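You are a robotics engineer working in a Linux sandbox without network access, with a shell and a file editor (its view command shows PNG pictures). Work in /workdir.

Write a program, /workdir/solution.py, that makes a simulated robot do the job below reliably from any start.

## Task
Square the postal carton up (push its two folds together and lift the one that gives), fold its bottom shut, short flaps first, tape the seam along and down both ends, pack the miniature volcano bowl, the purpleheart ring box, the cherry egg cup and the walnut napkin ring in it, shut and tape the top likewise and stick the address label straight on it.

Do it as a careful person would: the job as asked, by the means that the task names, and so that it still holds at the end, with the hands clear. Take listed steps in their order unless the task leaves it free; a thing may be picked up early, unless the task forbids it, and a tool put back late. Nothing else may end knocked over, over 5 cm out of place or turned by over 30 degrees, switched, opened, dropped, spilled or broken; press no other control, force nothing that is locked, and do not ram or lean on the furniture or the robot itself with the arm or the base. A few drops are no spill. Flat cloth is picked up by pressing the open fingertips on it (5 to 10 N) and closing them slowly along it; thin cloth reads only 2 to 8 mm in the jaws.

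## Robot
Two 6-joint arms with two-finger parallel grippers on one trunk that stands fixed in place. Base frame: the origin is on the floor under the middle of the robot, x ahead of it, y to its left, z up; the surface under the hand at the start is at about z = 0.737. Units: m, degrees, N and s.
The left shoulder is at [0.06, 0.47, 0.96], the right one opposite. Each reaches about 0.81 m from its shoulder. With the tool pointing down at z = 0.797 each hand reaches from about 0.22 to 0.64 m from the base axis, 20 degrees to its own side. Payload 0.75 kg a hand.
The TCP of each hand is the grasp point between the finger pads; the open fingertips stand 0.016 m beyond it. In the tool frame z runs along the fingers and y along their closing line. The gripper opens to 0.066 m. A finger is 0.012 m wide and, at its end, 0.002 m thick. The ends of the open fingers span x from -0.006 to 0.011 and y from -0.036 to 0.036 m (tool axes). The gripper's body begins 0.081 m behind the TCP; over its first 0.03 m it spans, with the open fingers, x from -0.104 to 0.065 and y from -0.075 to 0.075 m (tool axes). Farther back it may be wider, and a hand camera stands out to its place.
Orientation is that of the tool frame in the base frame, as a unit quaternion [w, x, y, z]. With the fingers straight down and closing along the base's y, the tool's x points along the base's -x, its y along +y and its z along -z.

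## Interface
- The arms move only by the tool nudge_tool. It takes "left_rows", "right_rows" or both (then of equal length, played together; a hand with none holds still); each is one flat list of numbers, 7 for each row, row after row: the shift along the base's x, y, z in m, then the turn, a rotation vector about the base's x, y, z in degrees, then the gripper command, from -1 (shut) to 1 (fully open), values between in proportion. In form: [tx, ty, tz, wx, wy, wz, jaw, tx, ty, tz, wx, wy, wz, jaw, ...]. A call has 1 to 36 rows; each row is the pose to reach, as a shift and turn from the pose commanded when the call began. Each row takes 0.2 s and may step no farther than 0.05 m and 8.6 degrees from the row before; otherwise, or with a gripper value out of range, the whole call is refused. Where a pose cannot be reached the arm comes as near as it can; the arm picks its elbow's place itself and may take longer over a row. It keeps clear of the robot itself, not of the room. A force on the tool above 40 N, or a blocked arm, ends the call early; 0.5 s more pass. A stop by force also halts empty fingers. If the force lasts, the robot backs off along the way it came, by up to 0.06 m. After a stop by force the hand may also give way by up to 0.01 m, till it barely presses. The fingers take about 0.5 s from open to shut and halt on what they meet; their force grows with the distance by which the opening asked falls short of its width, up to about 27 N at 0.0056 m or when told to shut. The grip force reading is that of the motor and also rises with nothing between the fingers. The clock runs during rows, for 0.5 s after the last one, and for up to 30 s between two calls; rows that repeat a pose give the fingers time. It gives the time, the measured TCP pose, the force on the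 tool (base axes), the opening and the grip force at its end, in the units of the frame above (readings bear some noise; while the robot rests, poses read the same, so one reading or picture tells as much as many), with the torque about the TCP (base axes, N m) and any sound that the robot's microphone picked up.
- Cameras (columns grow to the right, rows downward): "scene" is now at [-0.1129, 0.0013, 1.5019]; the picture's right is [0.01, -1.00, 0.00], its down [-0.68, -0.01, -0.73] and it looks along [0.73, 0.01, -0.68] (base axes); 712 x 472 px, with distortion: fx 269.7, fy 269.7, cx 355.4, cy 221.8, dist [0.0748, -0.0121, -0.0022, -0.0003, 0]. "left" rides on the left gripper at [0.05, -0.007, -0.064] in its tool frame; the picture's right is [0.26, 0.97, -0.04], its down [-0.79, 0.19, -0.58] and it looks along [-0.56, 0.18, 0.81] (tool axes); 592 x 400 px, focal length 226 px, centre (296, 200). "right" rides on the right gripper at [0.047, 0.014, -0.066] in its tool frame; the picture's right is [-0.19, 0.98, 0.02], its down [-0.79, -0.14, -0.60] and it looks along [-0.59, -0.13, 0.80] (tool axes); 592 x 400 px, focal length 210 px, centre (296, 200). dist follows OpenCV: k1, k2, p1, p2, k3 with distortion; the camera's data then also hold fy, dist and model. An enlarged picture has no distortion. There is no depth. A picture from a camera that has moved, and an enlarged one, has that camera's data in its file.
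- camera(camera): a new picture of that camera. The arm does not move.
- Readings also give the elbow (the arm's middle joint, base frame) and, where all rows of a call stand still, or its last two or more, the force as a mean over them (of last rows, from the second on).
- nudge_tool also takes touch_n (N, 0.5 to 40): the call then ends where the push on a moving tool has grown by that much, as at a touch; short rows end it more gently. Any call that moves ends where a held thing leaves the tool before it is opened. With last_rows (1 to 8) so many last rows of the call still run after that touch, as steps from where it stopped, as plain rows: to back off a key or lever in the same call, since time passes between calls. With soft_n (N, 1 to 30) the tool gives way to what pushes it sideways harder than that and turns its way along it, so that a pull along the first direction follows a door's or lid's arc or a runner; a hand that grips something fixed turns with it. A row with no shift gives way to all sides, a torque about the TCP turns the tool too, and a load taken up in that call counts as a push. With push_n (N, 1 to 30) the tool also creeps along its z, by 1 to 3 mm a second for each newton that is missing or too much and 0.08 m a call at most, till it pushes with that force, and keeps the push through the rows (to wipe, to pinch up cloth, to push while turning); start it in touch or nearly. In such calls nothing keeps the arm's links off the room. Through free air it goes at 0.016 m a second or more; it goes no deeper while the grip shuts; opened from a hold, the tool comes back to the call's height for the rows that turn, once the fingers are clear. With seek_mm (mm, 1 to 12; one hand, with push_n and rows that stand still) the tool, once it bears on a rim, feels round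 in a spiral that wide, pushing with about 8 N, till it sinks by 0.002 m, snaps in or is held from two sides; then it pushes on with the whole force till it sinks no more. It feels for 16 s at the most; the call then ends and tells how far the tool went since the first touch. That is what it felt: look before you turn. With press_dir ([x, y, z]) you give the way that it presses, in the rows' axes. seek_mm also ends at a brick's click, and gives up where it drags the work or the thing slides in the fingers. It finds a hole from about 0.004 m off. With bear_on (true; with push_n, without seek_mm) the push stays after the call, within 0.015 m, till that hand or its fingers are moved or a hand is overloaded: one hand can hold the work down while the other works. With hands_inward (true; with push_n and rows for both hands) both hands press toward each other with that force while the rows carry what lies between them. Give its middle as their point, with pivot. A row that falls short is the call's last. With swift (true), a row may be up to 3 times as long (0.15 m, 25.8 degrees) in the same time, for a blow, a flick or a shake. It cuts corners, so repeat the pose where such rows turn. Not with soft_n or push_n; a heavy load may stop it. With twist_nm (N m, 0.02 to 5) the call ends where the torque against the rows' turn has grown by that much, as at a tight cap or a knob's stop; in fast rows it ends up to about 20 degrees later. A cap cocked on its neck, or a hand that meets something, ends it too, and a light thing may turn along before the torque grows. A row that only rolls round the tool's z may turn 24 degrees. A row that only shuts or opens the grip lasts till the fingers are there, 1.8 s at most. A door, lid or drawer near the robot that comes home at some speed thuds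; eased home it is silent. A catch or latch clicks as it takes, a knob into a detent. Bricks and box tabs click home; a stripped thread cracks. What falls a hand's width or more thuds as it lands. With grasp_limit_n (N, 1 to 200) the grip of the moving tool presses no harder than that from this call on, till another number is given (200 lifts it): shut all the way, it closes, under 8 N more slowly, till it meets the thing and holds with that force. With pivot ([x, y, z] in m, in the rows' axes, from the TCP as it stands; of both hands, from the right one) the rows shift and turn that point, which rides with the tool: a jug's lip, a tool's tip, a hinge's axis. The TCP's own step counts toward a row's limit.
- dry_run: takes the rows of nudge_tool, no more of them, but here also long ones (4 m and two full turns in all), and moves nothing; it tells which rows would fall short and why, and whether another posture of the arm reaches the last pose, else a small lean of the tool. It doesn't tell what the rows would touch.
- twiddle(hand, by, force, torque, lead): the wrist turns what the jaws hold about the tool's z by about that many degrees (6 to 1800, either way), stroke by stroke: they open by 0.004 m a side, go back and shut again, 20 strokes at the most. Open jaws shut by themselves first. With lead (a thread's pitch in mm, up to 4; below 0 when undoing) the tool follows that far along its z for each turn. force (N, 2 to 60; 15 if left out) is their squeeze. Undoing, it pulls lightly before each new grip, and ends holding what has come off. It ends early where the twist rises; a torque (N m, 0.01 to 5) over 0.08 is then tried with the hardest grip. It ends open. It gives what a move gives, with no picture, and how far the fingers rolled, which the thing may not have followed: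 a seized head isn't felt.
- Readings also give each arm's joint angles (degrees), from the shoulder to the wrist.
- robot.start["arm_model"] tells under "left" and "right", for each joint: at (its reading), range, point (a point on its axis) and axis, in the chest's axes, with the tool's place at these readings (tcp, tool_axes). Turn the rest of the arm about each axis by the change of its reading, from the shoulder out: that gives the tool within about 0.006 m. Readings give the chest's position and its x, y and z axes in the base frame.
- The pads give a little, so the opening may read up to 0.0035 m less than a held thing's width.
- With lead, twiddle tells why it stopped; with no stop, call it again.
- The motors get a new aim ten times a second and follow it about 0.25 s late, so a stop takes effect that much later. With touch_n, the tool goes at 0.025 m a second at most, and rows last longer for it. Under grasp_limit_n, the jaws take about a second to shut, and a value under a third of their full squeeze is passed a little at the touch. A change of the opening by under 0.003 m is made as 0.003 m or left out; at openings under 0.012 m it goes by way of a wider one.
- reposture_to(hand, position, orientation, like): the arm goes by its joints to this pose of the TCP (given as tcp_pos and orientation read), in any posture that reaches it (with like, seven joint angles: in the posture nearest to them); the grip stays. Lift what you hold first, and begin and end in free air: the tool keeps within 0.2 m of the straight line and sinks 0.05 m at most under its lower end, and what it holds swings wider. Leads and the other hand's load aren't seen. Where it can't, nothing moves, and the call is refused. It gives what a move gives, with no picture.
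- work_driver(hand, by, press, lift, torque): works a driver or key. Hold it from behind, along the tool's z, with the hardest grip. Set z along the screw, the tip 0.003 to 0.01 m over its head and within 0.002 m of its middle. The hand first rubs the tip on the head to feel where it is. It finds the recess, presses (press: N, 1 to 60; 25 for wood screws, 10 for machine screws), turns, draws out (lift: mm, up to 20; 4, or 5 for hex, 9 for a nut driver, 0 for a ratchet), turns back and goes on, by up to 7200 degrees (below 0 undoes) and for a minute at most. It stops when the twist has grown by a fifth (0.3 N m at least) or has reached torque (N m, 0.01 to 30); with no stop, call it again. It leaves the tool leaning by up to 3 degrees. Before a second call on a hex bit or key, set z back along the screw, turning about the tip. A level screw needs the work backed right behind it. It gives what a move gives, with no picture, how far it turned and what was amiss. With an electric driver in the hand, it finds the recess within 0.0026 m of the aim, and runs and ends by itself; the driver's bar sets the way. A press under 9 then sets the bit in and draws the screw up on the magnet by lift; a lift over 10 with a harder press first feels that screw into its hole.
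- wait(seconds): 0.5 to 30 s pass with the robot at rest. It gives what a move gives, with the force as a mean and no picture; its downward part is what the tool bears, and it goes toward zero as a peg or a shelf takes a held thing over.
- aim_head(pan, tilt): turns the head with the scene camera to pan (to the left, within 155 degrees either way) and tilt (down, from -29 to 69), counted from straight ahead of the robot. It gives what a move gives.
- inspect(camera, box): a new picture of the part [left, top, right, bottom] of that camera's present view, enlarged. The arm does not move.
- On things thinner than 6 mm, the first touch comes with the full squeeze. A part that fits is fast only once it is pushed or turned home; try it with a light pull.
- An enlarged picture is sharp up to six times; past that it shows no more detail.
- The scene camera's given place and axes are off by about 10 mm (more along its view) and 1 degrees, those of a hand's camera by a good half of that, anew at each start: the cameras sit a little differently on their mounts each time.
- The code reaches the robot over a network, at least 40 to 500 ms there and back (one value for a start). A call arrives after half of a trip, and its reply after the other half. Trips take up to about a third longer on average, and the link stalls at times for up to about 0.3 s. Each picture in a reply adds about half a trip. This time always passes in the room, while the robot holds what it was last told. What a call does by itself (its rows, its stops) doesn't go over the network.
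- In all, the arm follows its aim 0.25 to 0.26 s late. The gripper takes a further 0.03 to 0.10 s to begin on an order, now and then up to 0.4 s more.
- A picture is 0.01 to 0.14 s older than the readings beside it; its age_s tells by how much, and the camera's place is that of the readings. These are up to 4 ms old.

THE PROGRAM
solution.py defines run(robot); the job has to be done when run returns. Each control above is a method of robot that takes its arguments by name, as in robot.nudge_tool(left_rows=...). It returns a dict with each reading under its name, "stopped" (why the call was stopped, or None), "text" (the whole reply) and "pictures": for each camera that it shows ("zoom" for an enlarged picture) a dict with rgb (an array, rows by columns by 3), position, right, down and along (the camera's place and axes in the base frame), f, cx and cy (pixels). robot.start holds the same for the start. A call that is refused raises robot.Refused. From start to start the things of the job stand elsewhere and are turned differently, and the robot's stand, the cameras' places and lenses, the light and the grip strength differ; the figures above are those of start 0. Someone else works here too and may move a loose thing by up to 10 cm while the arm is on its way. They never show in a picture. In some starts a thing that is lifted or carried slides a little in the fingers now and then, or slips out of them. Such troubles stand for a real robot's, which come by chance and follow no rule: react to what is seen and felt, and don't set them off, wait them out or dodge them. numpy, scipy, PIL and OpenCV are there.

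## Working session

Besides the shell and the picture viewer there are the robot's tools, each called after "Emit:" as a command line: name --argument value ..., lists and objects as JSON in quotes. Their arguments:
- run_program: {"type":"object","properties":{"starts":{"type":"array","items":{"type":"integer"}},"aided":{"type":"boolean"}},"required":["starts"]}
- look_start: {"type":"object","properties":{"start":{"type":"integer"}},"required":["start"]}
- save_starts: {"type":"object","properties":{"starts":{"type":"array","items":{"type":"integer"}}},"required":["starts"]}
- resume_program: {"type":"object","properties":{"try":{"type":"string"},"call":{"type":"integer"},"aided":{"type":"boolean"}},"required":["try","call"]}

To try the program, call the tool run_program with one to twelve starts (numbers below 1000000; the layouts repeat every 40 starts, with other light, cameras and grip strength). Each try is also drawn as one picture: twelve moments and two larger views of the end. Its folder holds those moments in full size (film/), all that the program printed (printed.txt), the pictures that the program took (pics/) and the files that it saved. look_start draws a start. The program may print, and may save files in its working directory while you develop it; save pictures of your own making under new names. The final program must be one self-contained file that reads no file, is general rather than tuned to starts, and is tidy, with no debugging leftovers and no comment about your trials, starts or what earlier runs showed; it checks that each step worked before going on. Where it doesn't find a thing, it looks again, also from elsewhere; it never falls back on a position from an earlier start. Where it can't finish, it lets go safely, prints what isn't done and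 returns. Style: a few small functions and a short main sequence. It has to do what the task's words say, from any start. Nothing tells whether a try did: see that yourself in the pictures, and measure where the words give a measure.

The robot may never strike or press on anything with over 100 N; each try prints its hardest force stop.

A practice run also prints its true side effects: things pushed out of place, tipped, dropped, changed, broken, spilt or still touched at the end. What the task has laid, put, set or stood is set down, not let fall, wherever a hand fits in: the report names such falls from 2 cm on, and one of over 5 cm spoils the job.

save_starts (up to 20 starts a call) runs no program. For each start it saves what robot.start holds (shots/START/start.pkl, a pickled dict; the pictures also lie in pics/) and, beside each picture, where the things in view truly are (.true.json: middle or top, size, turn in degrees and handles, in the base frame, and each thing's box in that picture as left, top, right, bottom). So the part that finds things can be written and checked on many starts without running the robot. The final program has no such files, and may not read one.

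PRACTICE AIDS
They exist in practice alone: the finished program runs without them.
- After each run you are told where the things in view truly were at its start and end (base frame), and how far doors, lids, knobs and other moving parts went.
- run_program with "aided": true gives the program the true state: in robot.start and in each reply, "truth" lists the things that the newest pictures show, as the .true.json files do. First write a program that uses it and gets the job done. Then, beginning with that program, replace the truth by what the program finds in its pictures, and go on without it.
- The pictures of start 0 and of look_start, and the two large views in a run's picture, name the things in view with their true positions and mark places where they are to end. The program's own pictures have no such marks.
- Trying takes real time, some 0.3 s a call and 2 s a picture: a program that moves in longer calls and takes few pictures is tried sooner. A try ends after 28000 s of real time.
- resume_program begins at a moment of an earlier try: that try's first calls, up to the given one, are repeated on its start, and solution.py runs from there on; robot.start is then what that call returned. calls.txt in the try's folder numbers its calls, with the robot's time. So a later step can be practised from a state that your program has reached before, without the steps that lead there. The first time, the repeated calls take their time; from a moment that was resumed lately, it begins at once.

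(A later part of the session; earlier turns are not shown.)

```bash
cd /workdir && cat src/a_core.py src/b_plan.py src/c_vision.py
```

```text
"""Square a postal carton up, shut and tape its bottom, pack it, shut and tape its top, and label it."""
import re
from collections import namedtuple
from contextlib import suppress
from functools import partial
from itertools import islice, product, takewhile

import cv2
import numpy as np
from numpy.linalg import norm
from scipy.optimize import least_squares
from scipy.spatial import ConvexHull
from scipy.spatial.transform import Rotation as Rot

X, Y, Z = np.eye(3)
SIDE = {"left": 1.0, "right": -1.0}


class Failed(Exception):
    """A step of the job could not be done."""


def unit(v):
    v = np.asarray(v, float)
    return v / norm(v)


def turn(axis, degrees):
    return Rot.from_rotvec(unit(axis) * np.radians(degrees)).as_matrix()


def rotvec(R):
    return np.degrees(Rot.from_matrix(R).as_rotvec())


def tool_axes(along, camera_side):
    """Tool orientation with the fingers along one vector and the camera toward the other."""
    z = unit(along)
    x = unit(camera_side - z * (z @ camera_side))
    return np.column_stack([x, np.cross(z, x), z])


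DOWN = tool_axes(-Z, -X)
UPPER, FORE, HAND, KINK = 0.306, 0.300, 0.200, 11.3


def joints(side, p, R):
    """Joint angles that put the TCP at this pose, or None if it is out of reach."""
    w = p - HAND * R[:, 2] - np.array([0.06, 0.47 * SIDE[side], 0.96])
    r, d = np.hypot(w[0], w[1]), norm(w)
    if d > UPPER + FORE - 1e-3:
        return None
    yaw = np.degrees(np.arctan2(w[1], w[0]))
    bend = np.degrees(np.arccos((d * d - UPPER ** 2 - FORE ** 2) / (2 * UPPER * FORE)))
    lean = np.degrees(np.arctan2(r, w[2]) - np.arccos((d * d + UPPER ** 2 - FORE ** 2) / (2 * UPPER * d)))
    F = turn(Z, yaw) @ turn(Y, lean + bend - 90)
    M = F.T @ R @ np.array([[0, 0, -1], [0, 1, 0], [1, 0, 0.]])
    a, b, c = Rot.from_matrix(M).as_euler("XYX", degrees=True)
    s = -SIDE[side]
    return np.array([s * yaw, lean - KINK, 0, bend + KINK, s * a, b, s * c])


def tool_pose(side, q):
    """Pose of the TCP at these joint angles."""
    s = -SIDE[side]
    upper = turn(Z, s * q[0]) @ turn(Y, q[1] + KINK)
    fore = upper @ turn(Y, q[3] - KINK - 90)
    R = fore @ Rot.from_euler("XYX", [s * q[4], q[5], s * q[6]], degrees=True).as_matrix() @ np.array([[0, 0, 1], [0, 1, 0], [-1, 0, 0.]])
    return np.array([0.06, 0.47 * SIDE[side], 0.96]) + UPPER * upper[:, 2] + FORE * fore[:, 0] + HAND * R[:, 2], R


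LOW = np.array([-175, -104, -999, 2, -175, -105, -175.])
HIGH = np.array([175, 70, 999, 178, 175, 126, 175.])
STIFFNESS = np.array([72, 210, 1, 210, 65, 100, 7.])
SAG = np.array([0, 2.2, 0, 2.0, 4.0, 2.0, 0])
FRICTION = np.array([0.25, 0.03, 0, 0.38, 0.2, 0.1, 0.35])
LOAD_FRICTION = np.array([0, 1.15, 0, 0.3, 0.5, 0.3, 0])
OPEN, SHUT, NO_PUSH = 1.0, -1.0, np.zeros(3)
Pose = namedtuple("Pose", "p R jaw push", defaults=(None, None, None, NO_PUSH))
Tool = namedtuple("Tool", "tip centre weight")
FINGERS = Tool(0.016 * Z, 0 * Z, 0.0)


def tip_at(point, R, jaw=None, push=NO_PUSH):
    """The pose that puts the fingertips at a point, pushing with a force."""
    return Pose(point - 0.016 * R[:, 2], R, jaw, push)


def margin(q):
    """Degrees left to the nearest joint limit."""
    return -99.0 if q is None else float(min((q - LOW).min(), (HIGH - q).min()))


def blend(R0, R1, t):
    return Rot.from_rotvec(np.radians(rotvec(R1 @ R0.T)) * t).as_matrix() @ R0


def strides(a, b, step, swing):
    """How many rows it takes from one pose to another."""
    return max(1, int(np.ceil(max(norm(b.p - a.p) / step, norm(rotvec(b.R @ a.R.T)) / swing, norm(b.push - a.push) / 3))))


def between(a, b, count):
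    return [Pose(a.p + (b.p - a.p) * t, blend(a.R, b.R, t), b.jaw, a.push + (b.push - a.push) * t)
            for t in np.arange(1, count + 1) / count]


class Arm:
    """One arm: where its hand is, the pose wanted of it, and the pose commanded to get there."""
    tool, error = FINGERS, np.zeros(10)

    def __init__(self, side, rig):
        self.side, self.rig, self.trim = side, rig, np.zeros((2, 7))
        self.read(rig.robot.start)
        self.rest(OPEN)

    def move(self, *poses, **options):
        self.rig.move(*({self: pose} for pose in poses), **options)

    def swing(self, pose):
        self.rig.swing(**{self.side: pose})

    def pose(self, q):
        """The true pose at these joint readings. The arm's error is an offset for each joint and a shift of its shoulder."""
        p, R = tool_pose(self.side, q + self.error[:7])
        return Pose(p + self.error[7:], R)

    def angles(self, pose):
        q = joints(self.side, pose.p - self.error[7:], pose.R)
        return None if q is None else q - self.error[:7]

    def read(self, reply):
        s = self.side
        if s + "_tcp_pos" in reply:
            p, self.q, self.force = (np.array(reply[s + key], float) for key in ("_tcp_pos", "_joint angles", "_contact_force"))
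            self.told, self.gap = Pose(p, Rot.from_quat(np.roll(reply[s + "_orientation"], -1)).as_matrix()), reply[s + "_finger_gap"]
            true, (p, R) = self.pose(self.q), tool_pose(s, self.q)
            self.p, self.R = self.told.p + true.p - p, true.R @ R.T @ self.told.R
            self.tip = self.p + 0.016 * self.R[:, 2]

    def command(self, pose):
        """The pose to command next so that the soft, sticky joints come to rest at the wanted one."""
        q = self.angles(pose)
        if q is None:
            return pose
        nudged = [self.pose(q + 0.01 * e) for e in np.eye(7)]
        tip, mass, load = (np.degrees([n.p - pose.p + (n.R - pose.R) @ point for n in nudged]) / 0.01
                           for point in (self.tool.tip, -0.11 * Z, self.tool.centre))
        strain = np.degrees((tip @ pose.push + load[:, 2] * self.tool.weight) / STIFFNESS)
        self.way, self.last = np.clip(self.way + (q + 0.2 * strain - self.last) / 0.15, -1, 1), q + 0.2 * strain
        q = q + strain + SAG * mass[:, 2] + (FRICTION + LOAD_FRICTION * np.abs(mass[:, 2])) * self.way
        return Pose(*tool_pose(self.side, np.clip(q + (self.trim * self.shares()).sum(0), LOW + 0.3, HIGH - 0.3)), pose.jaw)

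    def shares(self):
        return np.array([1 + self.way, 1 - self.way]) / 2

    def rest(self, jaw):
        """Aim at the pose that the arm is in."""
        self.goal, self.way, self.last = Pose(self.p, self.R, jaw), np.zeros(7), self.angles(self)
        self.last = self.q if self.last is None else self.last
        self.sent = self.command(self.goal)

    def learn(self):
        """After a move in free air, what is missing corrects later moves, mostly those the same way."""
        wanted, got = self.angles(self.goal), self.angles(self)
        if wanted is not None and got is not None and abs(got[5]) > 12:
            self.trim = np.clip(self.trim + np.clip(wanted - got, -1, 1) * (0.25 + 0.5 * self.shares()), -2.5, 2.5)


class Rig:
    """The robot with its two arms."""

    def __init__(self, robot):
        self.robot = robot
        self.left, self.right = self.arms = Arm("left", self), Arm("right", self)

    def call(self, name, **arguments):
        reply = getattr(self.robot, name)(**arguments)
        self.left.read(reply)
        self.right.read(reply)
        return reply

    def move(self, *stops, step=0.03, swing=7.0, hold=0, free=False, **options):
        """Straight lines through stops, each a pose for both hands or a dict with that of one."""
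        rows = {}
        for stop in stops:
            stop = stop if isinstance(stop, dict) else dict(zip(self.arms, stop))
            count = max(strides(rows.setdefault(arm, [arm.goal])[-1], pose, step, swing) for arm, pose in stop.items())
            for arm, pose in stop.items():
                rows[arm] += between(rows[arm][-1], pose, count)
        self.play({arm: r[1:] + r[-1:] * hold for arm, r in rows.items()}, free, options)

    def swing(self, left=None, right=None):
        """Through free air joint by joint, over whatever is in the way."""
        ways = {arm: free_way(arm, pose, self.solids()) for arm, pose in zip(self.arms, (left, right))
                if pose and (strides(pose, arm.goal, 0.001, 1) > 1 or pose.jaw not in (None, arm.goal.jaw))}
        if ways:
            count = max(map(len, ways.values()))
            self.play({arm: way + way[-1:] * (count - len(way)) for arm, way in ways.items()}, True, {})

    def play(self, poses, free, options):
        rows = {arm: [(arm.goal, arm.sent)] for arm in poses}
        commands = {arm: [arm.command(pose) for pose in poses[arm]] for arm in poses}
        for i in range(len(next(iter(poses.values())))):
            count = max(strides(rows[arm][-1][1], commands[arm][i], 0.049, 8.4) for arm in poses)
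            for arm in poses:
                rows[arm] += [(poses[arm][i], c) for c in between(rows[arm][-1][1], commands[arm][i], count)]
        rows = {arm: r[1:] for arm, r in rows.items()}
        while all(rows.values()):
            count = min(len(list(takewhile(lambda row: norm(rotvec(row[1].R @ arm.sent.R.T)) < 140, r[:36])))
                        for arm, r in rows.items())
            reply = self.call("nudge_tool", **options, **{
                arm.side + "_rows": [float(v) for _, c in r[:count] for v in (*(c.p - arm.sent.p), *rotvec(c.R @ arm.sent.R.T), c.jaw)]
                for arm, r in rows.items()})
            slip = re.search(r"stopped in row (\d+).*left the tool", reply["text"])
            count = min(count, int(slip[1])) if slip else count
            for arm, r in rows.items():
                arm.goal, arm.sent = r[count - 1]
                rows[arm] = r[count:]
            if reply["stopped"] or "out of reach" in reply["text"]:
                for arm in rows:
                    self.stay(arm)
                if not slip or any(arm.goal.jaw == SHUT and arm.gap < 0.001 for arm in rows):
                    raise Failed("a thing slipped from the hand" if slip else "a move was cut short")
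                return self.play({arm: [pose for pose, _ in r] for arm, r in rows.items()}, False, options)
        for arm in rows if free else ():
            if norm(arm.p - poses[arm][-1].p) > 0.022:
                log('  !! resync', arm.side, fmt(1000 * (arm.p - arm.goal.p)))  # dbg
                self.stay(arm)
                arm.move(poses[arm][-1])
            arm.learn()

    def stay(self, arm):
        """After a move that was cut short, aim at the pose that the arm has got to."""
        arm.rest(arm.goal.jaw)
        c = arm.sent
        try:
            self.call("reposture_to", hand=arm.side, position=c.p.tolist(), like=arm.q.tolist(),
                      orientation=np.roll(Rot.from_matrix(c.R).as_quat(), 1).tolist())
        except self.robot.Refused:
            arm.sent = arm.told._replace(jaw=c.jaw)


Solid = namedtuple("Solid", "centre along half round top")
PLATFORM = Solid(np.zeros(3), X, (0.165, 0.7), 0.0, 0.835)
TABLE = Solid(np.zeros(3), X, (2, 2), 0.0, 0.75)
TABLE_BACK = Solid(np.array([0.89, 0, 0]), X, (0.2, 1), 0.0, 1.01)
FINGER = np.array([(x * s, y, z, r) for s in (1, -1) for x, y, z, r in (
    (4, 1, 14, 2), (7, 4, 0, 4.5), (9, 7, -15, 7.5), (11, 12, -35, 12), (13, 12, -58, 13))]) / 1000
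BODY = np.array([(0, y, z, 18) for y in range(-60, 61, 30) for z in (-89, -118)] + [
    (0, 0, -150, 35), (0, 0, -195, 38), (-42, 0, -125, 18), (-88, 0, -120, 26), (52, 0, -78, 12)]) / 1000


def heading(degrees):
    return turn(Z, degrees) @ X


def bearing(v):
    return np.degrees(np.arctan2(v[1], v[0]))


def slope(u, degrees):
    """The direction that rises from a level one by so many degrees."""
    return np.cos(np.radians(degrees)) * u + np.sin(np.radians(degrees)) * Z


def axes(along):
    """Level axes: along, to its left, and up."""
    return np.array([[along[0], -along[1], 0], [along[1], along[0], 0], [0, 0, 1]])


def balls(pose):
    """The hand as a set of balls: their centres and radii."""
    finger = FINGER + [0, (pose.jaw + 1) * 0.0165, 0, 0]
    both = np.vstack([finger, finger * [1, -1, 1, 1], BODY])
    return pose.p + both[:, :3] @ pose.R.T, both[:, 3]


def distance(points, solid):
    """How far points are from an upright block with rounded corners."""
    d = np.abs((points - solid.centre) @ axes(solid.along))[..., :2] - solid.half
    side = norm(np.maximum(d, 0), axis=-1) + np.minimum(d.max(-1), 0) - solid.round
    over = points[..., 2] - solid.top
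    return np.hypot(np.maximum(side, 0), np.maximum(over, 0)) + np.minimum(np.maximum(side, over), 0)


def clearance(pose, solids):
    centres, radii = balls(pose)
    return min(((distance(centres, solid) - radii).min() for solid in solids), default=1)


def ease(arm, poses, solids=()):
    """Above 0 if the arm reaches these poses and touches nothing; 1 with room to spare."""
    worst = 1.0
    for pose in poses:
        q = arm.angles(pose)
        if margin(q) < 0:
            return -9.0
        worst = min(worst, margin(q) / 10, (q[3] - 18) / 20, (q[5] - 15) / 12, (165 - abs(q[4])) / 15,
                    (clearance(pose, [PLATFORM]) - 0.011) / 0.005, clearance(pose, solids) / 0.015)
    return worst


def shifted(pose, by):
    return pose._replace(p=pose.p + by)


def above(pose, height=0.08):
    return shifted(pose, height * Z)._replace(push=NO_PUSH)


def moved(pose, R, about, to):
    """A pose that rides on a thing which turns about a point and takes that point to another."""
    return pose._replace(p=to + R @ (pose.p - about), R=R @ pose.R, push=R @ pose.push)


def finger_at(point, R, side, push=NO_PUSH, gap=0.066):
    """The pose that puts the tip of one open finger, that toward a side, at a point."""
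    return tip_at(point - gap / 2 * R[:, 1] * np.sign(R[:, 1] @ side), R, gap / 0.033 - 1, push)


def gap(a, b):
    """The level gap from the outline of one block to another block."""
    edge = np.linspace(-1, 1, 13)
    outline = np.array([(*p, 0) for t in edge for s in (-1, 1) for p in ((t, s), (s, t))]) * [*a.half, 0]
    return distance(a.centre + outline @ axes(a.along).T, b._replace(top=9)).min() - a.round


def bounds(parts, yaw):
    """The upright block around some parts."""
    points = corners(parts) @ turn(Z, yaw)
    low, high = points.min(0), points.max(0)
    half = (high - low)[:2] / 2
    radius = half.min() if parts[0].shape[1] > 4 else 0.0
    return Solid(turn(Z, yaw) @ (*low[:2] + half, low[2]), heading(yaw), half - radius, radius, high[2])


def free_way(arm, pose, solids):
    """The rows that take an arm to a pose by its joints, with the shoulder raised as far as the room asks."""
    q, jaw, solids = arm.angles(pose), arm.goal.jaw if pose.jaw is None else pose.jaw, [PLATFORM, TABLE, *solids]
    if margin(q) < 0:
        raise Failed(f"a place is out of the {arm.side} arm's reach")

    def leg(a, b):
        poses = [arm.pose(angles) for angles in np.linspace(a, b, 9)]
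        count = max(strides(*pair, 0.04 / 8, 7.5 / 8) for pair in zip(poses, poses[1:]))
        return [arm.pose(angles)._replace(jaw=jaw) for angles in np.linspace(a, b, count + 1)[1:]]
    ends, ways = [(end.p, clearance(end, solids)) for end in (arm.goal, pose._replace(jaw=jaw))], []
    for lifts in sorted(product((0, 7, 15, 25), repeat=2), key=sum):
        stops = [arm.q, *(np.array([arm.q, q]) - np.outer(lifts, np.eye(7)[1])), q]
        way = [row for a, b in zip(stops, stops[1:]) if norm(a - b) > 0 for row in leg(a, b)] or [pose._replace(jaw=jaw)]
        lack = max(min(0.035, *(room + 0.15 * norm(row.p - p) for p, room in ends)) - clearance(row, solids) for row in way)
        if lack < 0.004:
            return way
        ways.append((lack + sum(lifts) / 5000, way))
    log('  !! tight swing', arm.side, round(1000 * min(w[0] for w in ways)))  # dbg
    return min(ways, key=lambda way: way[0])[1]


def feel_down(arm, depth=0.02):
    """Lower a hand bit by bit until it bears on something; gives how far it went."""
    before, start = arm.force[2], arm.goal.p[2]
    while arm.force[2] < max(before, 0) + 5 and arm.goal.p[2] > start - depth:
        arm.move(shifted(arm.goal, -0.0025 * Z))
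    return start - arm.goal.p[2]


class View:
    """A camera, set right by a shift and a turn. Pixels are complex numbers: column + 1j * row."""

    def __init__(self, picture, error):
        self.f, self.middle, self.size = picture["f"], picture["cx"] + 1j * picture["cy"], np.array(picture["rgb"].shape[1::-1])
        self.given = picture["position"], np.column_stack([picture[k] for k in ("right", "down", "along")])
        self.correct(error)

    def correct(self, error):
        self.error, self.eye, self.axes = error, self.given[0] + error[:3], Rot.from_rotvec(error[3:]).as_matrix() @ self.given[1]
        return self

    def pixel(self, points):
        d = (points - self.eye) @ self.axes
        return self.middle + self.f * (d[..., 0] + 1j * d[..., 1]) / np.maximum(d[..., 2], 0.01)

    def hull(self, points):
        pixels = self.pixel(points)
        return cv2.convexHull(np.int32(np.c_[pixels.real, pixels.imag].round()))


class Shot(View):
    """A picture with its tones (brightness, redness, yellowness) and the doubled directions of its edges."""

    def __init__(self, picture, error):
        super().__init__(picture, error)
        self.rgb = picture["rgb"]  # dbg
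        light = np.log(cv2.GaussianBlur(np.float32(picture["rgb"]), (0, 0), 1) + 8)
        self.tone = light @ np.float32([[1 / 3, 1, 0.5], [1 / 3, -1, 0.5], [1 / 3, 0, -1]])
        edges = (cv2.Sobel(self.tone, -1, 1, 0) + 1j * cv2.Sobel(self.tone, -1, 0, 1)) ** 2
        edges = (edges / (np.median(np.abs(edges), (0, 1)) + 1e-6)).sum(-1)
        self.edges = np.float32(np.dstack([edges.real, edges.imag]) / (np.abs(edges) + 30)[..., None])

    def keep_white(self):
        """Keep only the edges around what is whitest."""
        white = cv2.morphologyEx(self.tone[..., 0] - self.tone[..., 2], cv2.MORPH_CLOSE, np.ones((15, 15)))
        self.edges *= cv2.morphologyEx(np.uint8(white > np.percentile(white, 98) - 0.3), cv2.MORPH_GRADIENT, np.ones((9, 9)))[..., None]

    def blank(self, parts):
        """Drop the edges that belong to a known thing."""
        hull = self.hull(corners(parts))
        cv2.polylines(cv2.fillConvexPoly(self.edges, hull, 0), [hull], True, 0, 4)

    def matcher(self, parts, blur, hiders=()):
        """A function that tells, for sets of these parts' corners, how well their outline lies on the picture's edges."""
        a, b, t = outline(parts, self, max(3, 1.5 * blur), hiders)
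        field = cv2.GaussianBlur(self.edges, (0, 0), blur)

        def match(points):
            pixels = np.complex64(self.pixel(points))
            d = pixels[:, b] - pixels[:, a] + np.float32(1e-6)
            return -(sample(field, pixels[:, a] + t * d).view(np.complex64)[..., 0] * d.conj() / d).real.mean(-1)
        return match if len(t) else lambda points: np.zeros(len(points))

    def match(self, parts, blur=1, hiders=()):
        return self.matcher(parts, blur, hiders)(corners(parts)[None])[0]


def sample(image, pixels):
    return cv2.remap(image, np.float32(pixels.real), np.float32(pixels.imag), cv2.INTER_LINEAR)


def block(centre, edges):
    """A part is a convex body between two rings of corners. This one has three edge vectors."""
    return centre + np.array([[(-1, -1, s), (1, -1, s), (1, 1, s), (-1, 1, s)] for s in (-1, 1)]) @ np.array(edges) / 2


def turned(*profiles, at=(0, 0, 0)):
    """Round upright parts, each from the radius and height of its lower and its upper rim."""
    ring = np.array([heading(a) for a in range(0, 360, 15)])
    return [at + np.array([r0 * ring + h0 * Z, r1 * ring + h1 * Z]) for r0, h0, r1, h1 in profiles]


def corners(parts):
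    return np.concatenate(parts, None).reshape(-1, 3)


def hidden(points, eye, part):
    planes = ConvexHull(part.reshape(-1, 3)).equations
    near, far = (p @ planes[:, :3].T + planes[:, 3] + 1e-4 for p in (eye, points))
    t = near / (near - far + 1e-12)
    return np.where(near > far, t, 0).max(-1) < np.minimum(np.where(near < far, t, 1).min(-1), 1)


def outline(parts, view, spacing, hiders):
    """Points on the visible edges of parts, each as the numbers of two corners and its share of the way between them."""
    points, lines, first = corners(parts), [], 0
    for low, high in parts:
        k = np.arange(len(low))
        facing = (np.cross(np.roll(low, -1, 0) - low, high - low) * (view.eye - low)).sum(-1) > 0
        sides, rim = k[(facing != np.roll(facing, 1)) | (len(k) == 4)], np.c_[k, np.roll(k, -1)]
        lines.append(first + np.vstack([rim, rim + len(k), np.c_[sides, sides + len(k)]]))
        first += 2 * len(k)
    lines = np.vstack(lines)
    ends = np.r_[0, np.cumsum(np.abs(np.diff(view.pixel(points)[lines])))]
    t, line = np.modf(np.interp(np.arange(0.5, ends[-1], spacing), ends, range(len(ends))))
    a, b = lines[line.astype(int)].T
    points = points[a] + t[:, None] * (points[b] - points[a])
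    seen = ~np.any([hidden(points, view.eye, part) for part in (*parts, *hiders)], 0)
    return a[seen], b[seen], np.float32(t[seen])


def fit(shot, model, guess, spread, blurs=(8, 4, 2, 1), hiders=()):
    """The best match of a model with a picture, and the model's numbers for it, about so far from a guess."""
    best, scatter, random = np.array(guess, float), 0, np.random.default_rng(0)
    for blur in blurs:
        parts = model(*best)
        match, points = shot.matcher(parts, blur, hiders), corners(parts)
        slopes = np.array([corners(model(*best + step)) - points for step in np.diag(spread) / 20]) * 20
        mean, scatter = np.zeros(len(best)), scatter + np.eye(len(best)) * (blur / blurs[0]) ** 2
        for _ in range(4):
            trials = random.multivariate_normal(mean, scatter, 100 * len(best))
            doubt = 0.002 / blur * ((trials + (best - guess) / spread) ** 2).sum(1)
            elite = trials[np.argsort(doubt - match(points + np.tensordot(trials, slopes, 1)))[:6 * len(best)]]
            mean, scatter = elite.mean(0), 1.5 * np.cov(elite.T)
        best += mean * spread
    return shot.match(model(*best), 1, hiders), best


def best_of(scored):
    return max(scored, key=lambda pair: pair[0])


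def search(shot, thing, area, turns):
    """The best match of a thing anywhere in an area, turned by up to so many degrees either way, and the thing there."""
    size = norm(corners(thing.shape(*thing.place[3:]))[:, :2], axis=1).max()
    grain, found = 0.002 + size / 70, []
    tiles = np.ceil(np.ptp(area, axis=1) / (0.12 + 1.3 * size)).astype(int)
    tile, blur, stride = np.ptp(area, axis=1) / tiles, grain * shot.f / norm(shot.eye - (*np.mean(area, 1), thing.table)), 200 * grain / size
    shifts = np.array(list(product(*(np.arange(-side / 2, side / 2, 1.4 * grain) for side in tile), [0])))
    for i, j, yaw in product(*map(range, tiles), np.arange(-turns, turns + 1, stride)):
        place = np.r_[np.min(area, 1) + tile * (i + 0.5, j + 0.5), thing.place[2] + yaw, thing.place[3:]]
        parts = thing.model(*place)
        matches = shot.matcher(parts, blur)(corners(parts) + shifts[:, None])
        place[:2] += shifts[matches.argmax(), :2]
        found.append((matches.max(), *place))
    spread = (grain, grain, stride / 2, *thing.spread[3:])
    match, place = best_of(fit(shot, thing.model, guess[1:], spread, (blur, (blur + 1) / 2, 1)) for guess in sorted(found)[-5:])
    return match, thing._replace(place=place)
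```

```bash
cd /workdir && cat src/d_things.py src/e_items.py
```

```text
LONG, SHORT, WALL, FLAP, BOARD = 0.21, 0.15, 0.101, 0.075, 0.004
LEVEL = (90, 90, 90, 90)
LYING, UPRIGHT, ON_END = np.eye(3), turn(X, 90), turn(Y, 90) @ turn(X, 90)
LABEL, FEEDER = np.array([0.114, 0.076, 0.0003]), 0.075
CUP, RING, CASE, BOWL = ITEMS = "egg cup", "napkin ring", "ring box", "volcano bowl"
Kind = namedtuple("Kind", "area turns parts_mm")
KINDS = {
    "carton": Kind(((0.24, 0.62), (-0.38, 0.02)), 90, None),
    "tape gun": Kind(((0.3, 0.64), (-0.64, -0.22)), 90, [
        *turned((54, 5, 54, 53), (37, 52, 37, 53.2), (14, 53, 14, 58), at=(37, 9, 0)), *turned((12, 5, 12, 55), at=(140, -50, 0)),
        block((107, -11.7, 29), [(46, -87.5, 0), (0.3, 0, 0), (0, 0, 48)]), block((-87, -17, 29), np.diag((125, 20, 31))),
        np.array([[(-38, -32, z), (140, -54, z), (70, 23, z), (-38, 23, z)] for z in (0.4, 3.4)])]),
    "label feeder": Kind(((0.42, 0.68), (-0.12, 0.36)), 70, [
        block(1000 * FEEDER * Z, np.diag(1000 * LABEL)), block((31, 0, 36), np.diag((108, 119, 72)))]),
    "screw rack": Kind(((0.32, 0.6), (0.1, 0.5)), 90, [
        block((0, 0, 14), np.diag((240, 60, 28))), block((100, 0, 102), np.diag((14, 70, 14)))]),
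    CUP: Kind(((0.22, 0.68), (-0.2, 0.4)), 0, turned((19, 0, 19, 1.5), (19.5, 22, 23, 40.5), (20.5, 39, 20.5, 40.7))),
    RING: Kind(((0.22, 0.68), (-0.2, 0.4)), 0, turned((23, 0, 24.5, 8.5), (24, 24, 23.5, 31), (17, 30, 17, 31.2))),
    CASE: Kind(((0.22, 0.68), (-0.2, 0.4)), 0, turned((22.5, 0, 22.5, 28.5), (6, 37, 6, 37.5))),
    BOWL: Kind(((0.22, 0.68), (-0.2, 0.4)), 90, [turned((12, 0, 21, 12))[0] * (1.3, 1, 1), *turned((13, 12.2, 4.5, 21))])}


def rigid_shape(name, size=1.0):
    return [part * size / 1000 for part in KINDS[name].parts_mm]


def carton_shape(stance, base, shut, angle, *flaps):
    """Each wall with its two flaps. The carton's own axes run along its front wall, toward the flaps that move, and to the back.

    Shut flaps span the whole end, since tape hides their seam."""
    end, parts = slope(X, angle), []
    for k, (along, middle) in enumerate(((X, -SHORT * end), (end, LONG * X), (-X, SHORT * end), (-end, -LONG * X))):
        out = np.cross(Y, along)
        middle, (length, height) = (middle + BOARD * out) / 2, (SHORT, WALL - 2 * BOARD) if k % 2 else (LONG, WALL)
        parts.append(block(middle, (length * along, height * Y, BOARD * out)))
        for side, fold, whole in ((Y, np.radians(flaps[k]), shut), (-Y, 0, base)):
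            flap = -2 * middle if whole else FLAP * (side * np.cos(fold) - out * np.sin(fold))
            parts.append(block(middle + (height * side + flap) / 2, ((length - 0.006) * along, flap, BOARD * unit(np.cross(along, flap)))))
    parts = np.array(parts) @ stance.T
    return parts - parts[..., 2].min() * Z


def placed(parts, pose):
    return [part @ pose.R.T + pose.p for part in parts]


class Thing(namedtuple("Thing", "shape table place spread")):
    """Something on the table. Its place is x, y, yaw and the numbers of its shape; each is unsure by its spread."""

    def model(self, x, y, yaw, *own):
        return placed(self.shape(*own), Pose((x, y, self.table), turn(Z, yaw)))

    parts = property(lambda self: self.model(*self.place))
    solid = property(lambda self: bounds(self.parts, self.place[2]))
    pose = property(lambda self: Pose(np.array([*self.place[:2], self.table]), turn(Z, self.place[2])))


class Carton(namedtuple("Carton", "centre yaw angle stance flaps base", defaults=(2, LYING, (0, 0, 0, 0), False))):
    """The angle is that of its walls. Upright, its flaps are the left, far, right and near one; base: those below are shut."""
    axes = property(lambda self: turn(Z, self.yaw) @ self.stance)
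    upright = property(lambda self: self.stance[2, 1] > 0.5)
    seam = property(lambda self: heading(self.yaw))
    left = property(lambda self: heading(self.yaw + 90))
    rim = property(lambda self: self.centre + (WALL / 2 - 0.003) * Z)
    lid = property(lambda self: self.centre + (WALL + BOARD) / 2 * Z)


PARK = Pose(np.array([0.3, 0.45, 1.03]), DOWN), Pose(np.array([0.4, -0.45, 1.12]), DOWN)


class Worker(Rig):
    """The robot with what it has seen."""
    gun_out = pressed = False

    def __init__(self, robot):
        super().__init__(robot)
        self.table, self.things, self.matches, self.carton, self.hoped, self.attempt = 0.74, {}, {}, None, [], 0
        self.call("aim_head", pan=-10, tilt=52)
        self.head = self.view("scene")

    def view(self, camera):
        view = View(self.call("camera", camera=camera)["pictures"][camera], np.zeros(6))
        if camera in SIDE:
            arm = getattr(self, camera)
            R = arm.R @ arm.told.R.T
            view.correct(np.r_[arm.p + R @ (view.eye - arm.told.p) - view.eye, np.radians(rotvec(R))])
        return view

    def look(self, points, border, camera="scene"):
        """An enlarged picture of some points, with a border in metres."""
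        view = self.head if camera == "scene" else self.view(camera)
        pixels = view.pixel(np.reshape(points, (-1, 1, 3)) + border * np.vstack([view.axes.T, -view.axes.T]))
        box = np.clip([(pixels.real.min(), pixels.imag.min()), (pixels.real.max(), pixels.imag.max())], 0, view.size - 1)
        return Shot(self.call("inspect", camera=camera, box=[int(v) for v in box.flat])["pictures"]["zoom"], view.error)

    def look_for(self, name, points, border, camera="scene"):
        shot = self.look(points, border, camera)
        for other in self.things.keys() - {name} if name in ITEMS else ():
            shot.blank(self.things[other].parts)
        return shot

    def look_closely(self, name, guesses):
        shot = self.look_for(name, np.vstack([corners(guess.parts) for guess in guesses]), 0.07 if name in ITEMS else 0.04)
        match, place, guess = best_of((*fit(shot, guess.model, guess.place, guess.spread), guess) for guess in guesses)
        if name == "carton" and guess.spread[-1] > 1:
            for k in range(4, 8):
                place[k] = max((place[k], *range(-20, 111, 10)), key=lambda fold: shot.match(
                    guess.model(*place[:k], fold, *place[k + 1:]), 3) - abs(fold - place[k]) / 20000)
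            match, place = fit(shot, guess.model, place, np.divide(guess.spread, 2), (4, 2, 1))
        return match, guess._replace(place=place)

    def see(self, name, guesses=None):
        """Look at a thing where it should be; failing that, search for it with the head and then with a hand's camera."""
        guesses, (area, turns, _) = guesses or [self.things[name]], KINDS[name]
        known, best = guesses if name in self.matches else [], self.matches.get(name, 0)
        turns = 30 if known and name == "carton" else turns
        match, thing = self.look_closely(name, known) if known else (0, None)
        if match <= 0.72 * best:
            log('  search', name, f'{match:.2f} {best:.2f}')  # dbg
            side, ground, best = "left" if sum(area[1]) > 0 else "right", list(product(*area, [self.table])), 0
            for camera in ("scene", side):
                self.swing(*PARK)
                if camera == side:
                    self.swing(**{side: Pose(np.array([0.28, 0.2 * SIDE[side], 1.1]), DOWN)})
                shot = self.look_for(name, ground, 0.04 if name in ITEMS else 0.13, camera)
                self.swing(*PARK)
                match, thing = self.look_closely(name, [*known, best_of(search(shot, guess, area, turns) for guess in guesses)[1]])
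                if match > (0.17 if name == "carton" else 0.28):
                    break
            else:
                raise Failed(f"the {name} was not found")
        seen(self, name, thing, match)  # dbg
        self.things[name], self.matches[name] = thing, max(match, best)
        return thing

    def approach(self, name, left=None, right=None):
        """Take the hands near a thing and see that it is still there."""
        before = corners(self.things[name].parts)
        self.swing(left, right)
        shifts = corners(self.see(name).parts) - before
        if norm(shifts.mean(0)) > 0.007 or name not in ITEMS and np.abs(shifts).max() > 0.015:
            raise Failed(f"the {name} was moved")
        self.swing(left, right)

    def solids(self, *without):
        """The things seen on the table, and its crowded back and left end, as blocks."""
        found = [TABLE_BACK]
        for name, thing in self.things.items():
            if name not in without:
                found += [thing.solid] if name in (*ITEMS, "carton") else [bounds([part], thing.place[2]) for part in thing.parts]
            if name == "screw rack":
                found.append(Solid(thing.pose.p + 0.17 * thing.pose.R[:, 1], thing.pose.R[:, 0], (0.2, 0.12), 0.0, self.table + 0.07))
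        return found


def lying(fold, yaw, angle=2):
    """The carton lying on its front wall, with its left fold at a point of the table."""
    return Carton(fold + (LONG * heading(yaw) + SHORT * slope(heading(yaw), angle)) / 2 + BOARD * Z, yaw, angle)


def left_fold(carton):
    return carton.centre - lying(np.zeros(3), carton.yaw, carton.angle).centre


def as_carton(thing):
    (stance, base, _), (yaw, angle, *flaps) = thing.shape.args, thing.place[2:]
    return Carton(corners(thing.parts[::3]).mean(0), yaw, max(angle, 1), stance, flaps, base)


def as_thing(carton, table):
    shut = norm(np.subtract(carton.flaps, LEVEL)) < 1
    return Thing(partial(carton_shape, carton.stance, carton.base, shut), table, (*carton.centre[:2], carton.yaw, carton.angle, *carton.flaps),
                 (0.012, 0.012, 5, min(5, carton.angle / 3), *4 * [6 if carton.upright and not shut else 0.01]))


def see_carton(g, *cartons):
    """Look which of these states the carton is in, and just how."""
    g.swing(*PARK)
    g.carton = as_carton(g.see("carton", [as_thing(carton, g.table) for carton in cartons]))
    return g.carton


WEDGE = np.array([(3.1 + s * (5.5 + d / 4), y, 16.3 - d) for d in (0, 10, 26) for y in (0.3 + d / 26, 2.3 + 0.31 * d) for s in (1, -1)]) / 1000
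SHOWN = np.array([[(0.3, 0.2, 0.9), (0.42, 0.18, 0.89), (0.44, -0.06, 0.9), (0.29, -0.08, 0.89), (0.3, 0.05, 0.97)],
                  [(0.3, -0.36, 0.9), (0.46, -0.3, 0.9), (0.44, -0.08, 0.9), (0.3, 0.05, 0.89), (0.3, -0.15, 0.97)]])
USUAL_ERRORS = np.r_[3 * [0.008], 3 * [0.015], 2 * [0.7, 0.6, 0, 0.7, 2.5, 2, 2.5, 0.004, 0.004, 0.003]]


def showing_poses(g, arm, point, random):
    """Poses of all kinds in which the head sees both open fingertips at a point."""
    for R in Rot.from_quat(random.normal(size=(3000, 4))).as_matrix():
        pose, (across, _, along) = tip_at(point, R, OPEN), np.abs(unit(g.head.eye - point) @ R)
        if across > 0.45 and along < 0.7 and ease(arm, [pose], [TABLE._replace(top=0.86), TABLE_BACK]) > 0.8 and abs(arm.angles(pose)[4]) < 110:
            yield pose


def fingertips(arm, before, shot):
    """The pixels of the open fingertips that have come into a picture, each with its place on the hand."""
    change = shot.tone - before.tone
    dark = np.median(shot.tone[change[..., 0] < np.percentile(change[..., 0], 3)], 0)
    finger = np.sign(norm(change, axis=-1) - np.maximum(0.25, norm(shot.tone - dark, axis=-1))) * (norm(before.tone - dark, axis=-1) > 0.35)
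    wedges, matches = [(WEDGE + arm.gap / 2 * Y) * (1, s, 1) for s in (1, -1)], []
    for wedge in wedges:
        end, whole = (cv2.fillConvexPoly(np.zeros_like(finger), shot.hull(arm.p + part @ arm.R.T), 1) for part in (wedge[:8], wedge))
        shape = (2 * whole - 1) * cv2.dilate(end, np.ones((19, 19)))
        matches.append(cv2.matchTemplate(np.pad(finger, 120), shape, cv2.TM_CCORR) / (np.abs(shape).sum() + 1))
    for wedge, own, other in zip(wedges, matches, matches[::-1]):
        (x, y), tip = cv2.minMaxLoc(own + cv2.dilate(other, np.ones((31, 31))))[3], wedge[:4].mean(0)
        if own[y, x] > 0.72:
            yield shot.pixel(arm.p + arm.R @ tip) + complex(x - 120, y - 120), tip


def calibrate(g):
    """Set the head's camera and both arms right by the sight of the fingertips."""
    sights, random = [], np.random.default_rng(0)
    for arm, points in zip(g.arms, SHOWN):
        g.swing(*PARK)
        for point, before in [(point, g.look(point, 0.075)) for point in points]:
            for pose in islice(showing_poses(g, arm, point, random), 3):
                arm.swing(pose)
                shot = g.look(point, 0.075)
                sights += [(arm, arm.q, before, *found) for found in fingertips(arm, before, shot)]

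    def misses(errors):
        eye, g.left.error, g.right.error = np.split(errors * USUAL_ERRORS, (6, 16))
        d = np.array([(view.correct(eye).pixel(*placed([tip], arm.pose(q))) - pixel) / view.f for arm, q, view, pixel, tip in sights])
        return np.r_[1000 * d.real, 1000 * d.imag, errors]
    errors = least_squares(misses, least_squares(misses, np.zeros(26), loss="soft_l1").x, loss="cauchy", f_scale=2).x
    r = np.abs(misses(errors)[:-26])  # dbg
    eye, g.left.error, g.right.error = np.split(errors * USUAL_ERRORS, (6, 16))
    g.head.correct(eye)
    log('calib', len(sights), f'{np.median(r):.2f} {np.percentile(r, 90):.1f} |', fmt(eye * 1000), *('| ' + fmt(a.error * np.r_[7 * [10], 3 * [1000]]) for a in g.arms))  # dbg


def near_edge(g):
    """The line, as x for y, at which the head sees the dark floor give way to the table."""
    y, lines = np.linspace(-0.05, 0.3, 80), list(product(np.arange(-0.16, 0.17, 0.02), np.arange(0.19, 0.33, 0.003)))
    points = np.array([np.c_[np.polyval(line, y), y, 0 * y + g.table] for line in lines])
    shot = g.look(points[:, ::79], 0.03)
    far, near = (sample(shot.tone, shot.pixel(points + shift * X)) for shift in (0.004, -0.004))
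    return lines[(far - near).sum((1, 2)).argmax()]


def survey(g):
    """Find the table's height by a touch on the flat carton, and then every thing."""
    calibrate(g)
    flat = see_carton(g, Carton(np.zeros(3), -90), Carton(np.zeros(3), 90))
    touch = tip_at(flat.centre + 0.03 * Z, tool_axes(slope(heading(40), -80), -X), SHUT)
    g.right.swing(above(touch, 0.04))
    g.right.move(touch, free=True)
    feel_down(g.right, 0.05)
    g.table = g.right.tip[2] - 0.0132
    g.right.move(above(touch, 0.04))
    g.swing(*(pose._replace(jaw=OPEN) for pose in PARK))
    see_carton(g, flat)
    for name in list(KINDS)[1:]:
        own = (1,) if name in ITEMS else ()
        g.see(name, [Thing(partial(rigid_shape, name), g.table, (0, 0, 0, *own), (0.005, 0.005, 5, *np.multiply(own, 0.04)))])
    g.gun_home, g.edge = g.things["tape gun"].pose, near_edge(g)
    log('table edge', fmt(V(np.polyval(g.edge, 0.1) * 1000, g.edge[0] * 57)))  # dbg


SLOTS = {BOWL: (-0.047, 0.032), CASE: (0.018, 0.034), CUP: (-0.01, -0.024), RING: (0.05, -0.034)}
PACKING_LEAN, PACKING_YAW, PADS = -24, 65, np.array([0.003, 0, -0.009])


def grips(item, lean):
    """Poses in which the middles of the open pads stand on either side of an item."""
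    yaws = range(0, 360, 15) if item.half[0] < 0.002 else (-15, 0, 15, 165, 180, 195)
    point = item.centre + (item.top - item.centre[2] - 0.008) * 0.42 * Z
    hands = [turn(Z, bearing(item.along) + yaw) @ turn(Y, lean) @ DOWN for yaw in yaws]
    return [tip_at(point - R @ PADS * (1, 1, 0), R, OPEN) for R in hands]


def check_grip(arm, name, width):
    if arm.gap < width:
        raise Failed(f"the {name} is not in the hand")


def pick(g, arm, name, grip):
    arm.swing(above(grip))
    g.approach(name, **{arm.side: above(grip, 0.042)})
    arm.move(grip, step=0.012)
    if arm.force[2] > 12:
        arm.move(above(grip))
        raise Failed(f"the fingers came down on the {name}")
    arm.move(grip._replace(jaw=SHUT), hold=3, grasp_limit_n=15)
    note(g, 'grip', name)  # dbg
    check_grip(arm, name, 0.025)
    arm.move(above(arm.goal), step=0.018)
    check_grip(arm, name, 0.025)


def put(arm, name, pose, height):
    """Set an item down, open the fingers just clear of it and go up."""
    arm.swing(above(pose, height)._replace(jaw=SHUT))
    arm.move(above(pose, 0.4 * height)._replace(jaw=SHUT), step=0.02, free=True)
    arm.move(pose._replace(jaw=SHUT), step=0.01)
    note(arm.rig, 'put', name)  # dbg
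    check_grip(arm, name, 0.025)
    arm.move(pose._replace(jaw=min(OPEN, (arm.gap + 0.012) / 0.033 - 1)), hold=3, grasp_limit_n=200)
    arm.move(above(arm.goal, height), step=0.018)


def free_spots(g, thing, solids):
    """Spots on the table, each with a mark that is 0 if it looks bare but for a thing and has room around it, and less otherwise."""
    spots = np.array(list(product(np.arange(0.28, 0.52, 0.01), np.arange(-0.04, 0.35, 0.01), [g.table])))
    shot, disc = g.look(spots, 0.05), np.array([r * heading(a) for r in (0.012, 0.024) for a in range(0, 360, 15)])
    shot.blank(thing.parts)
    spots = spots[spots[:, 0] > np.polyval(g.edge, spots[:, 1]) + 0.045]
    edges = sample(norm(cv2.GaussianBlur(shot.edges, (0, 0), 4), axis=-1), shot.pixel(spots[:, None] + disc)).max(1)
    room = np.min([distance(spots, solid._replace(top=9)) for solid in solids], 0)
    return zip(np.minimum(0, (room - 0.045) / 0.02) + np.minimum(0, 0.15 - edges) * 3, spots)


def shift_item(g, name, worth, better=lambda item: True):
    """Take an item to the better spot that is worth most, if there is one, turned as the right hand needs it for packing."""
    thing, solids = g.things[name], g.solids(name)
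    item = thing.solid
    places = [(mark, item._replace(centre=spot, along=heading(PACKING_YAW))) for mark, spot in free_spots(g, thing, solids) if mark > -0.8]
    spots = sorted((mark + worth(there), *there.centre) for mark, there in places if better(there))[-12:]
    if not spots:
        log('  !! no better spot', name)  # dbg
        return

    def room(arm, pose):
        return min(ease(arm, [pose, above(pose)], solids), 0.7) - pose.R[2, 2] / 2

    def ways(arm, lean):
        first, grip = best_of((room(arm, grip), grip) for grip in grips(item, lean))
        for (mark, *spot), yaw in product(spots, range(-120, 121, 20)):
            place, askew = moved(grip, turn(Z, yaw), item.centre, np.array(spot)), abs(item.along @ heading(PACKING_YAW + 90 - yaw))
            yield first + room(arm, place) + mark - abs(yaw) / 1500 - 80 * item.half[0] * askew, (arm, grip, place, spot, yaw)
    arm, grip, place, spot, yaw = best_of(way for arm in g.arms for lean in range(-60, 61, 15) for way in ways(arm, lean))[1]
    log('  shift', name, arm.side, fmt(item.centre * 1000), '->', fmt(np.array(spot) * 1000), yaw, fmt([s[0] * 100 for s in spots]), 'ease', fmt([100 * ease(arm, [p, above(p)], solids) for p in (grip, place)]), f'{grip.R[2, 2]:.2f}')  # dbg
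    if room(arm, grip) < -0.3:
        raise Failed(f"the {name} is out of reach")
    pick(g, arm, name, grip)
    put(arm, name, place, 0.08)
    g.things[name] = thing._replace(place=(*spot[:2], thing.place[2] + yaw, *thing.place[3:]))
    g.swing(*PARK)
    g.see(name)


def packing_grip(g, item, solids):
    """How easily the right hand takes an item, leaning as it must in the box, and its grip for that."""
    def mark(pose):
        easy = min(ease(g.right, [pose, above(pose)], solids), 0.8)
        return easy - abs(g.right.angles(pose)[6]) / 1000 if easy > 0 else easy
    return best_of((mark(pose), pose) for pose in grips(item, PACKING_LEAN))


def box_walls(box):
    """The walls and the flaps of the upright box, as blocks."""
    sides = zip((box.left, box.seam, -box.left, -box.seam), box.flaps, 2 * ((SHORT, LONG), (LONG, SHORT)))
    points = [(box.lid + (span + BOARD) / 2 * out + r * slope(out, 90 + fold), out, length)
              for out, fold, (span, length) in sides for r in np.linspace(0, FLAP, 4)]
    return [Solid(point, out, (0, length / 2), BOARD / 2, point[2] + BOARD) for point, out, length in points]


def put_in(g, name, grip):
    """Lower an item to its own place on the floor of the box. The tall ones stand where the short flaps do not sweep."""
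    box, walls = g.carton, box_walls(g.carton)
    spots = {other: [*box.centre[:2], g.table] + axes(box.seam) @ (*slot, 2 * BOARD + 0.002) for other, slot in SLOTS.items()}
    packed = [bounds(placed(rigid_shape(other), Pose(spots[other], LYING)), 0) for other in ITEMS if other not in g.things]

    def room(pose):
        return min(0.012, margin(g.right.angles(pose)) / 500, *(clearance(above(pose, z), walls) for z in (0, 0.03, 0.06, 0.1)))
    place = max((moved(grip._replace(jaw=0.7), turn(Z, box.yaw + np.copysign(yaw, SLOTS[name][1])) @ turn(Y, PACKING_LEAN) @ DOWN @ grip.R.T,
                       g.things[name].solid.centre, spots[name]) for yaw in range(33, 148, 3)),
                key=lambda pose: room(pose) + 0.4 * min(0.004, clearance(pose, packed)))
    log('  in', name, round(1000 * room(place)), round(1000 * clearance(place, packed)), round(bearing(-place.R[:, 0]) - box.yaw))  # dbg
    pick(g, g.right, name, grip)
    try:
        put(g.right, name, place, 0.195)
    finally:
        if np.all(np.abs((g.right.tip - box.centre) @ axes(box.seam))[:2] < (LONG / 2, SHORT / 2)):
            del g.things[name]


def unpacked(g):
    return [name for name in ITEMS if name in g.things]


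def pack_one(g):
    """Pack an item that the right hand can take; if there is none, bring one within its reach."""
    items = {name: g.see(name).solid for name in unpacked(g)}
    options = {name: packing_grip(g, item, g.solids(name)) for name, item in items.items()}
    name = max(items, key=lambda name: options[name][0])
    log('  pack', name, fmt([100 * o[0] for o in options.values()]))  # dbg
    if options[name][0] > 0.2 - 0.1 * g.attempt:
        return put_in(g, name, options[name][1])
    name = max(items, key=lambda name: max(ease(g.left, [grip], g.solids(name)) for grip in grips(items[name], 0)) / 10
               - norm(items[name].centre[:2] - (0.3, 0.12)))
    solids = g.solids(name)
    shift_item(g, name, lambda item: packing_grip(g, item._replace(half=(0.003, 0)), solids)[0] - item.centre[0])
```

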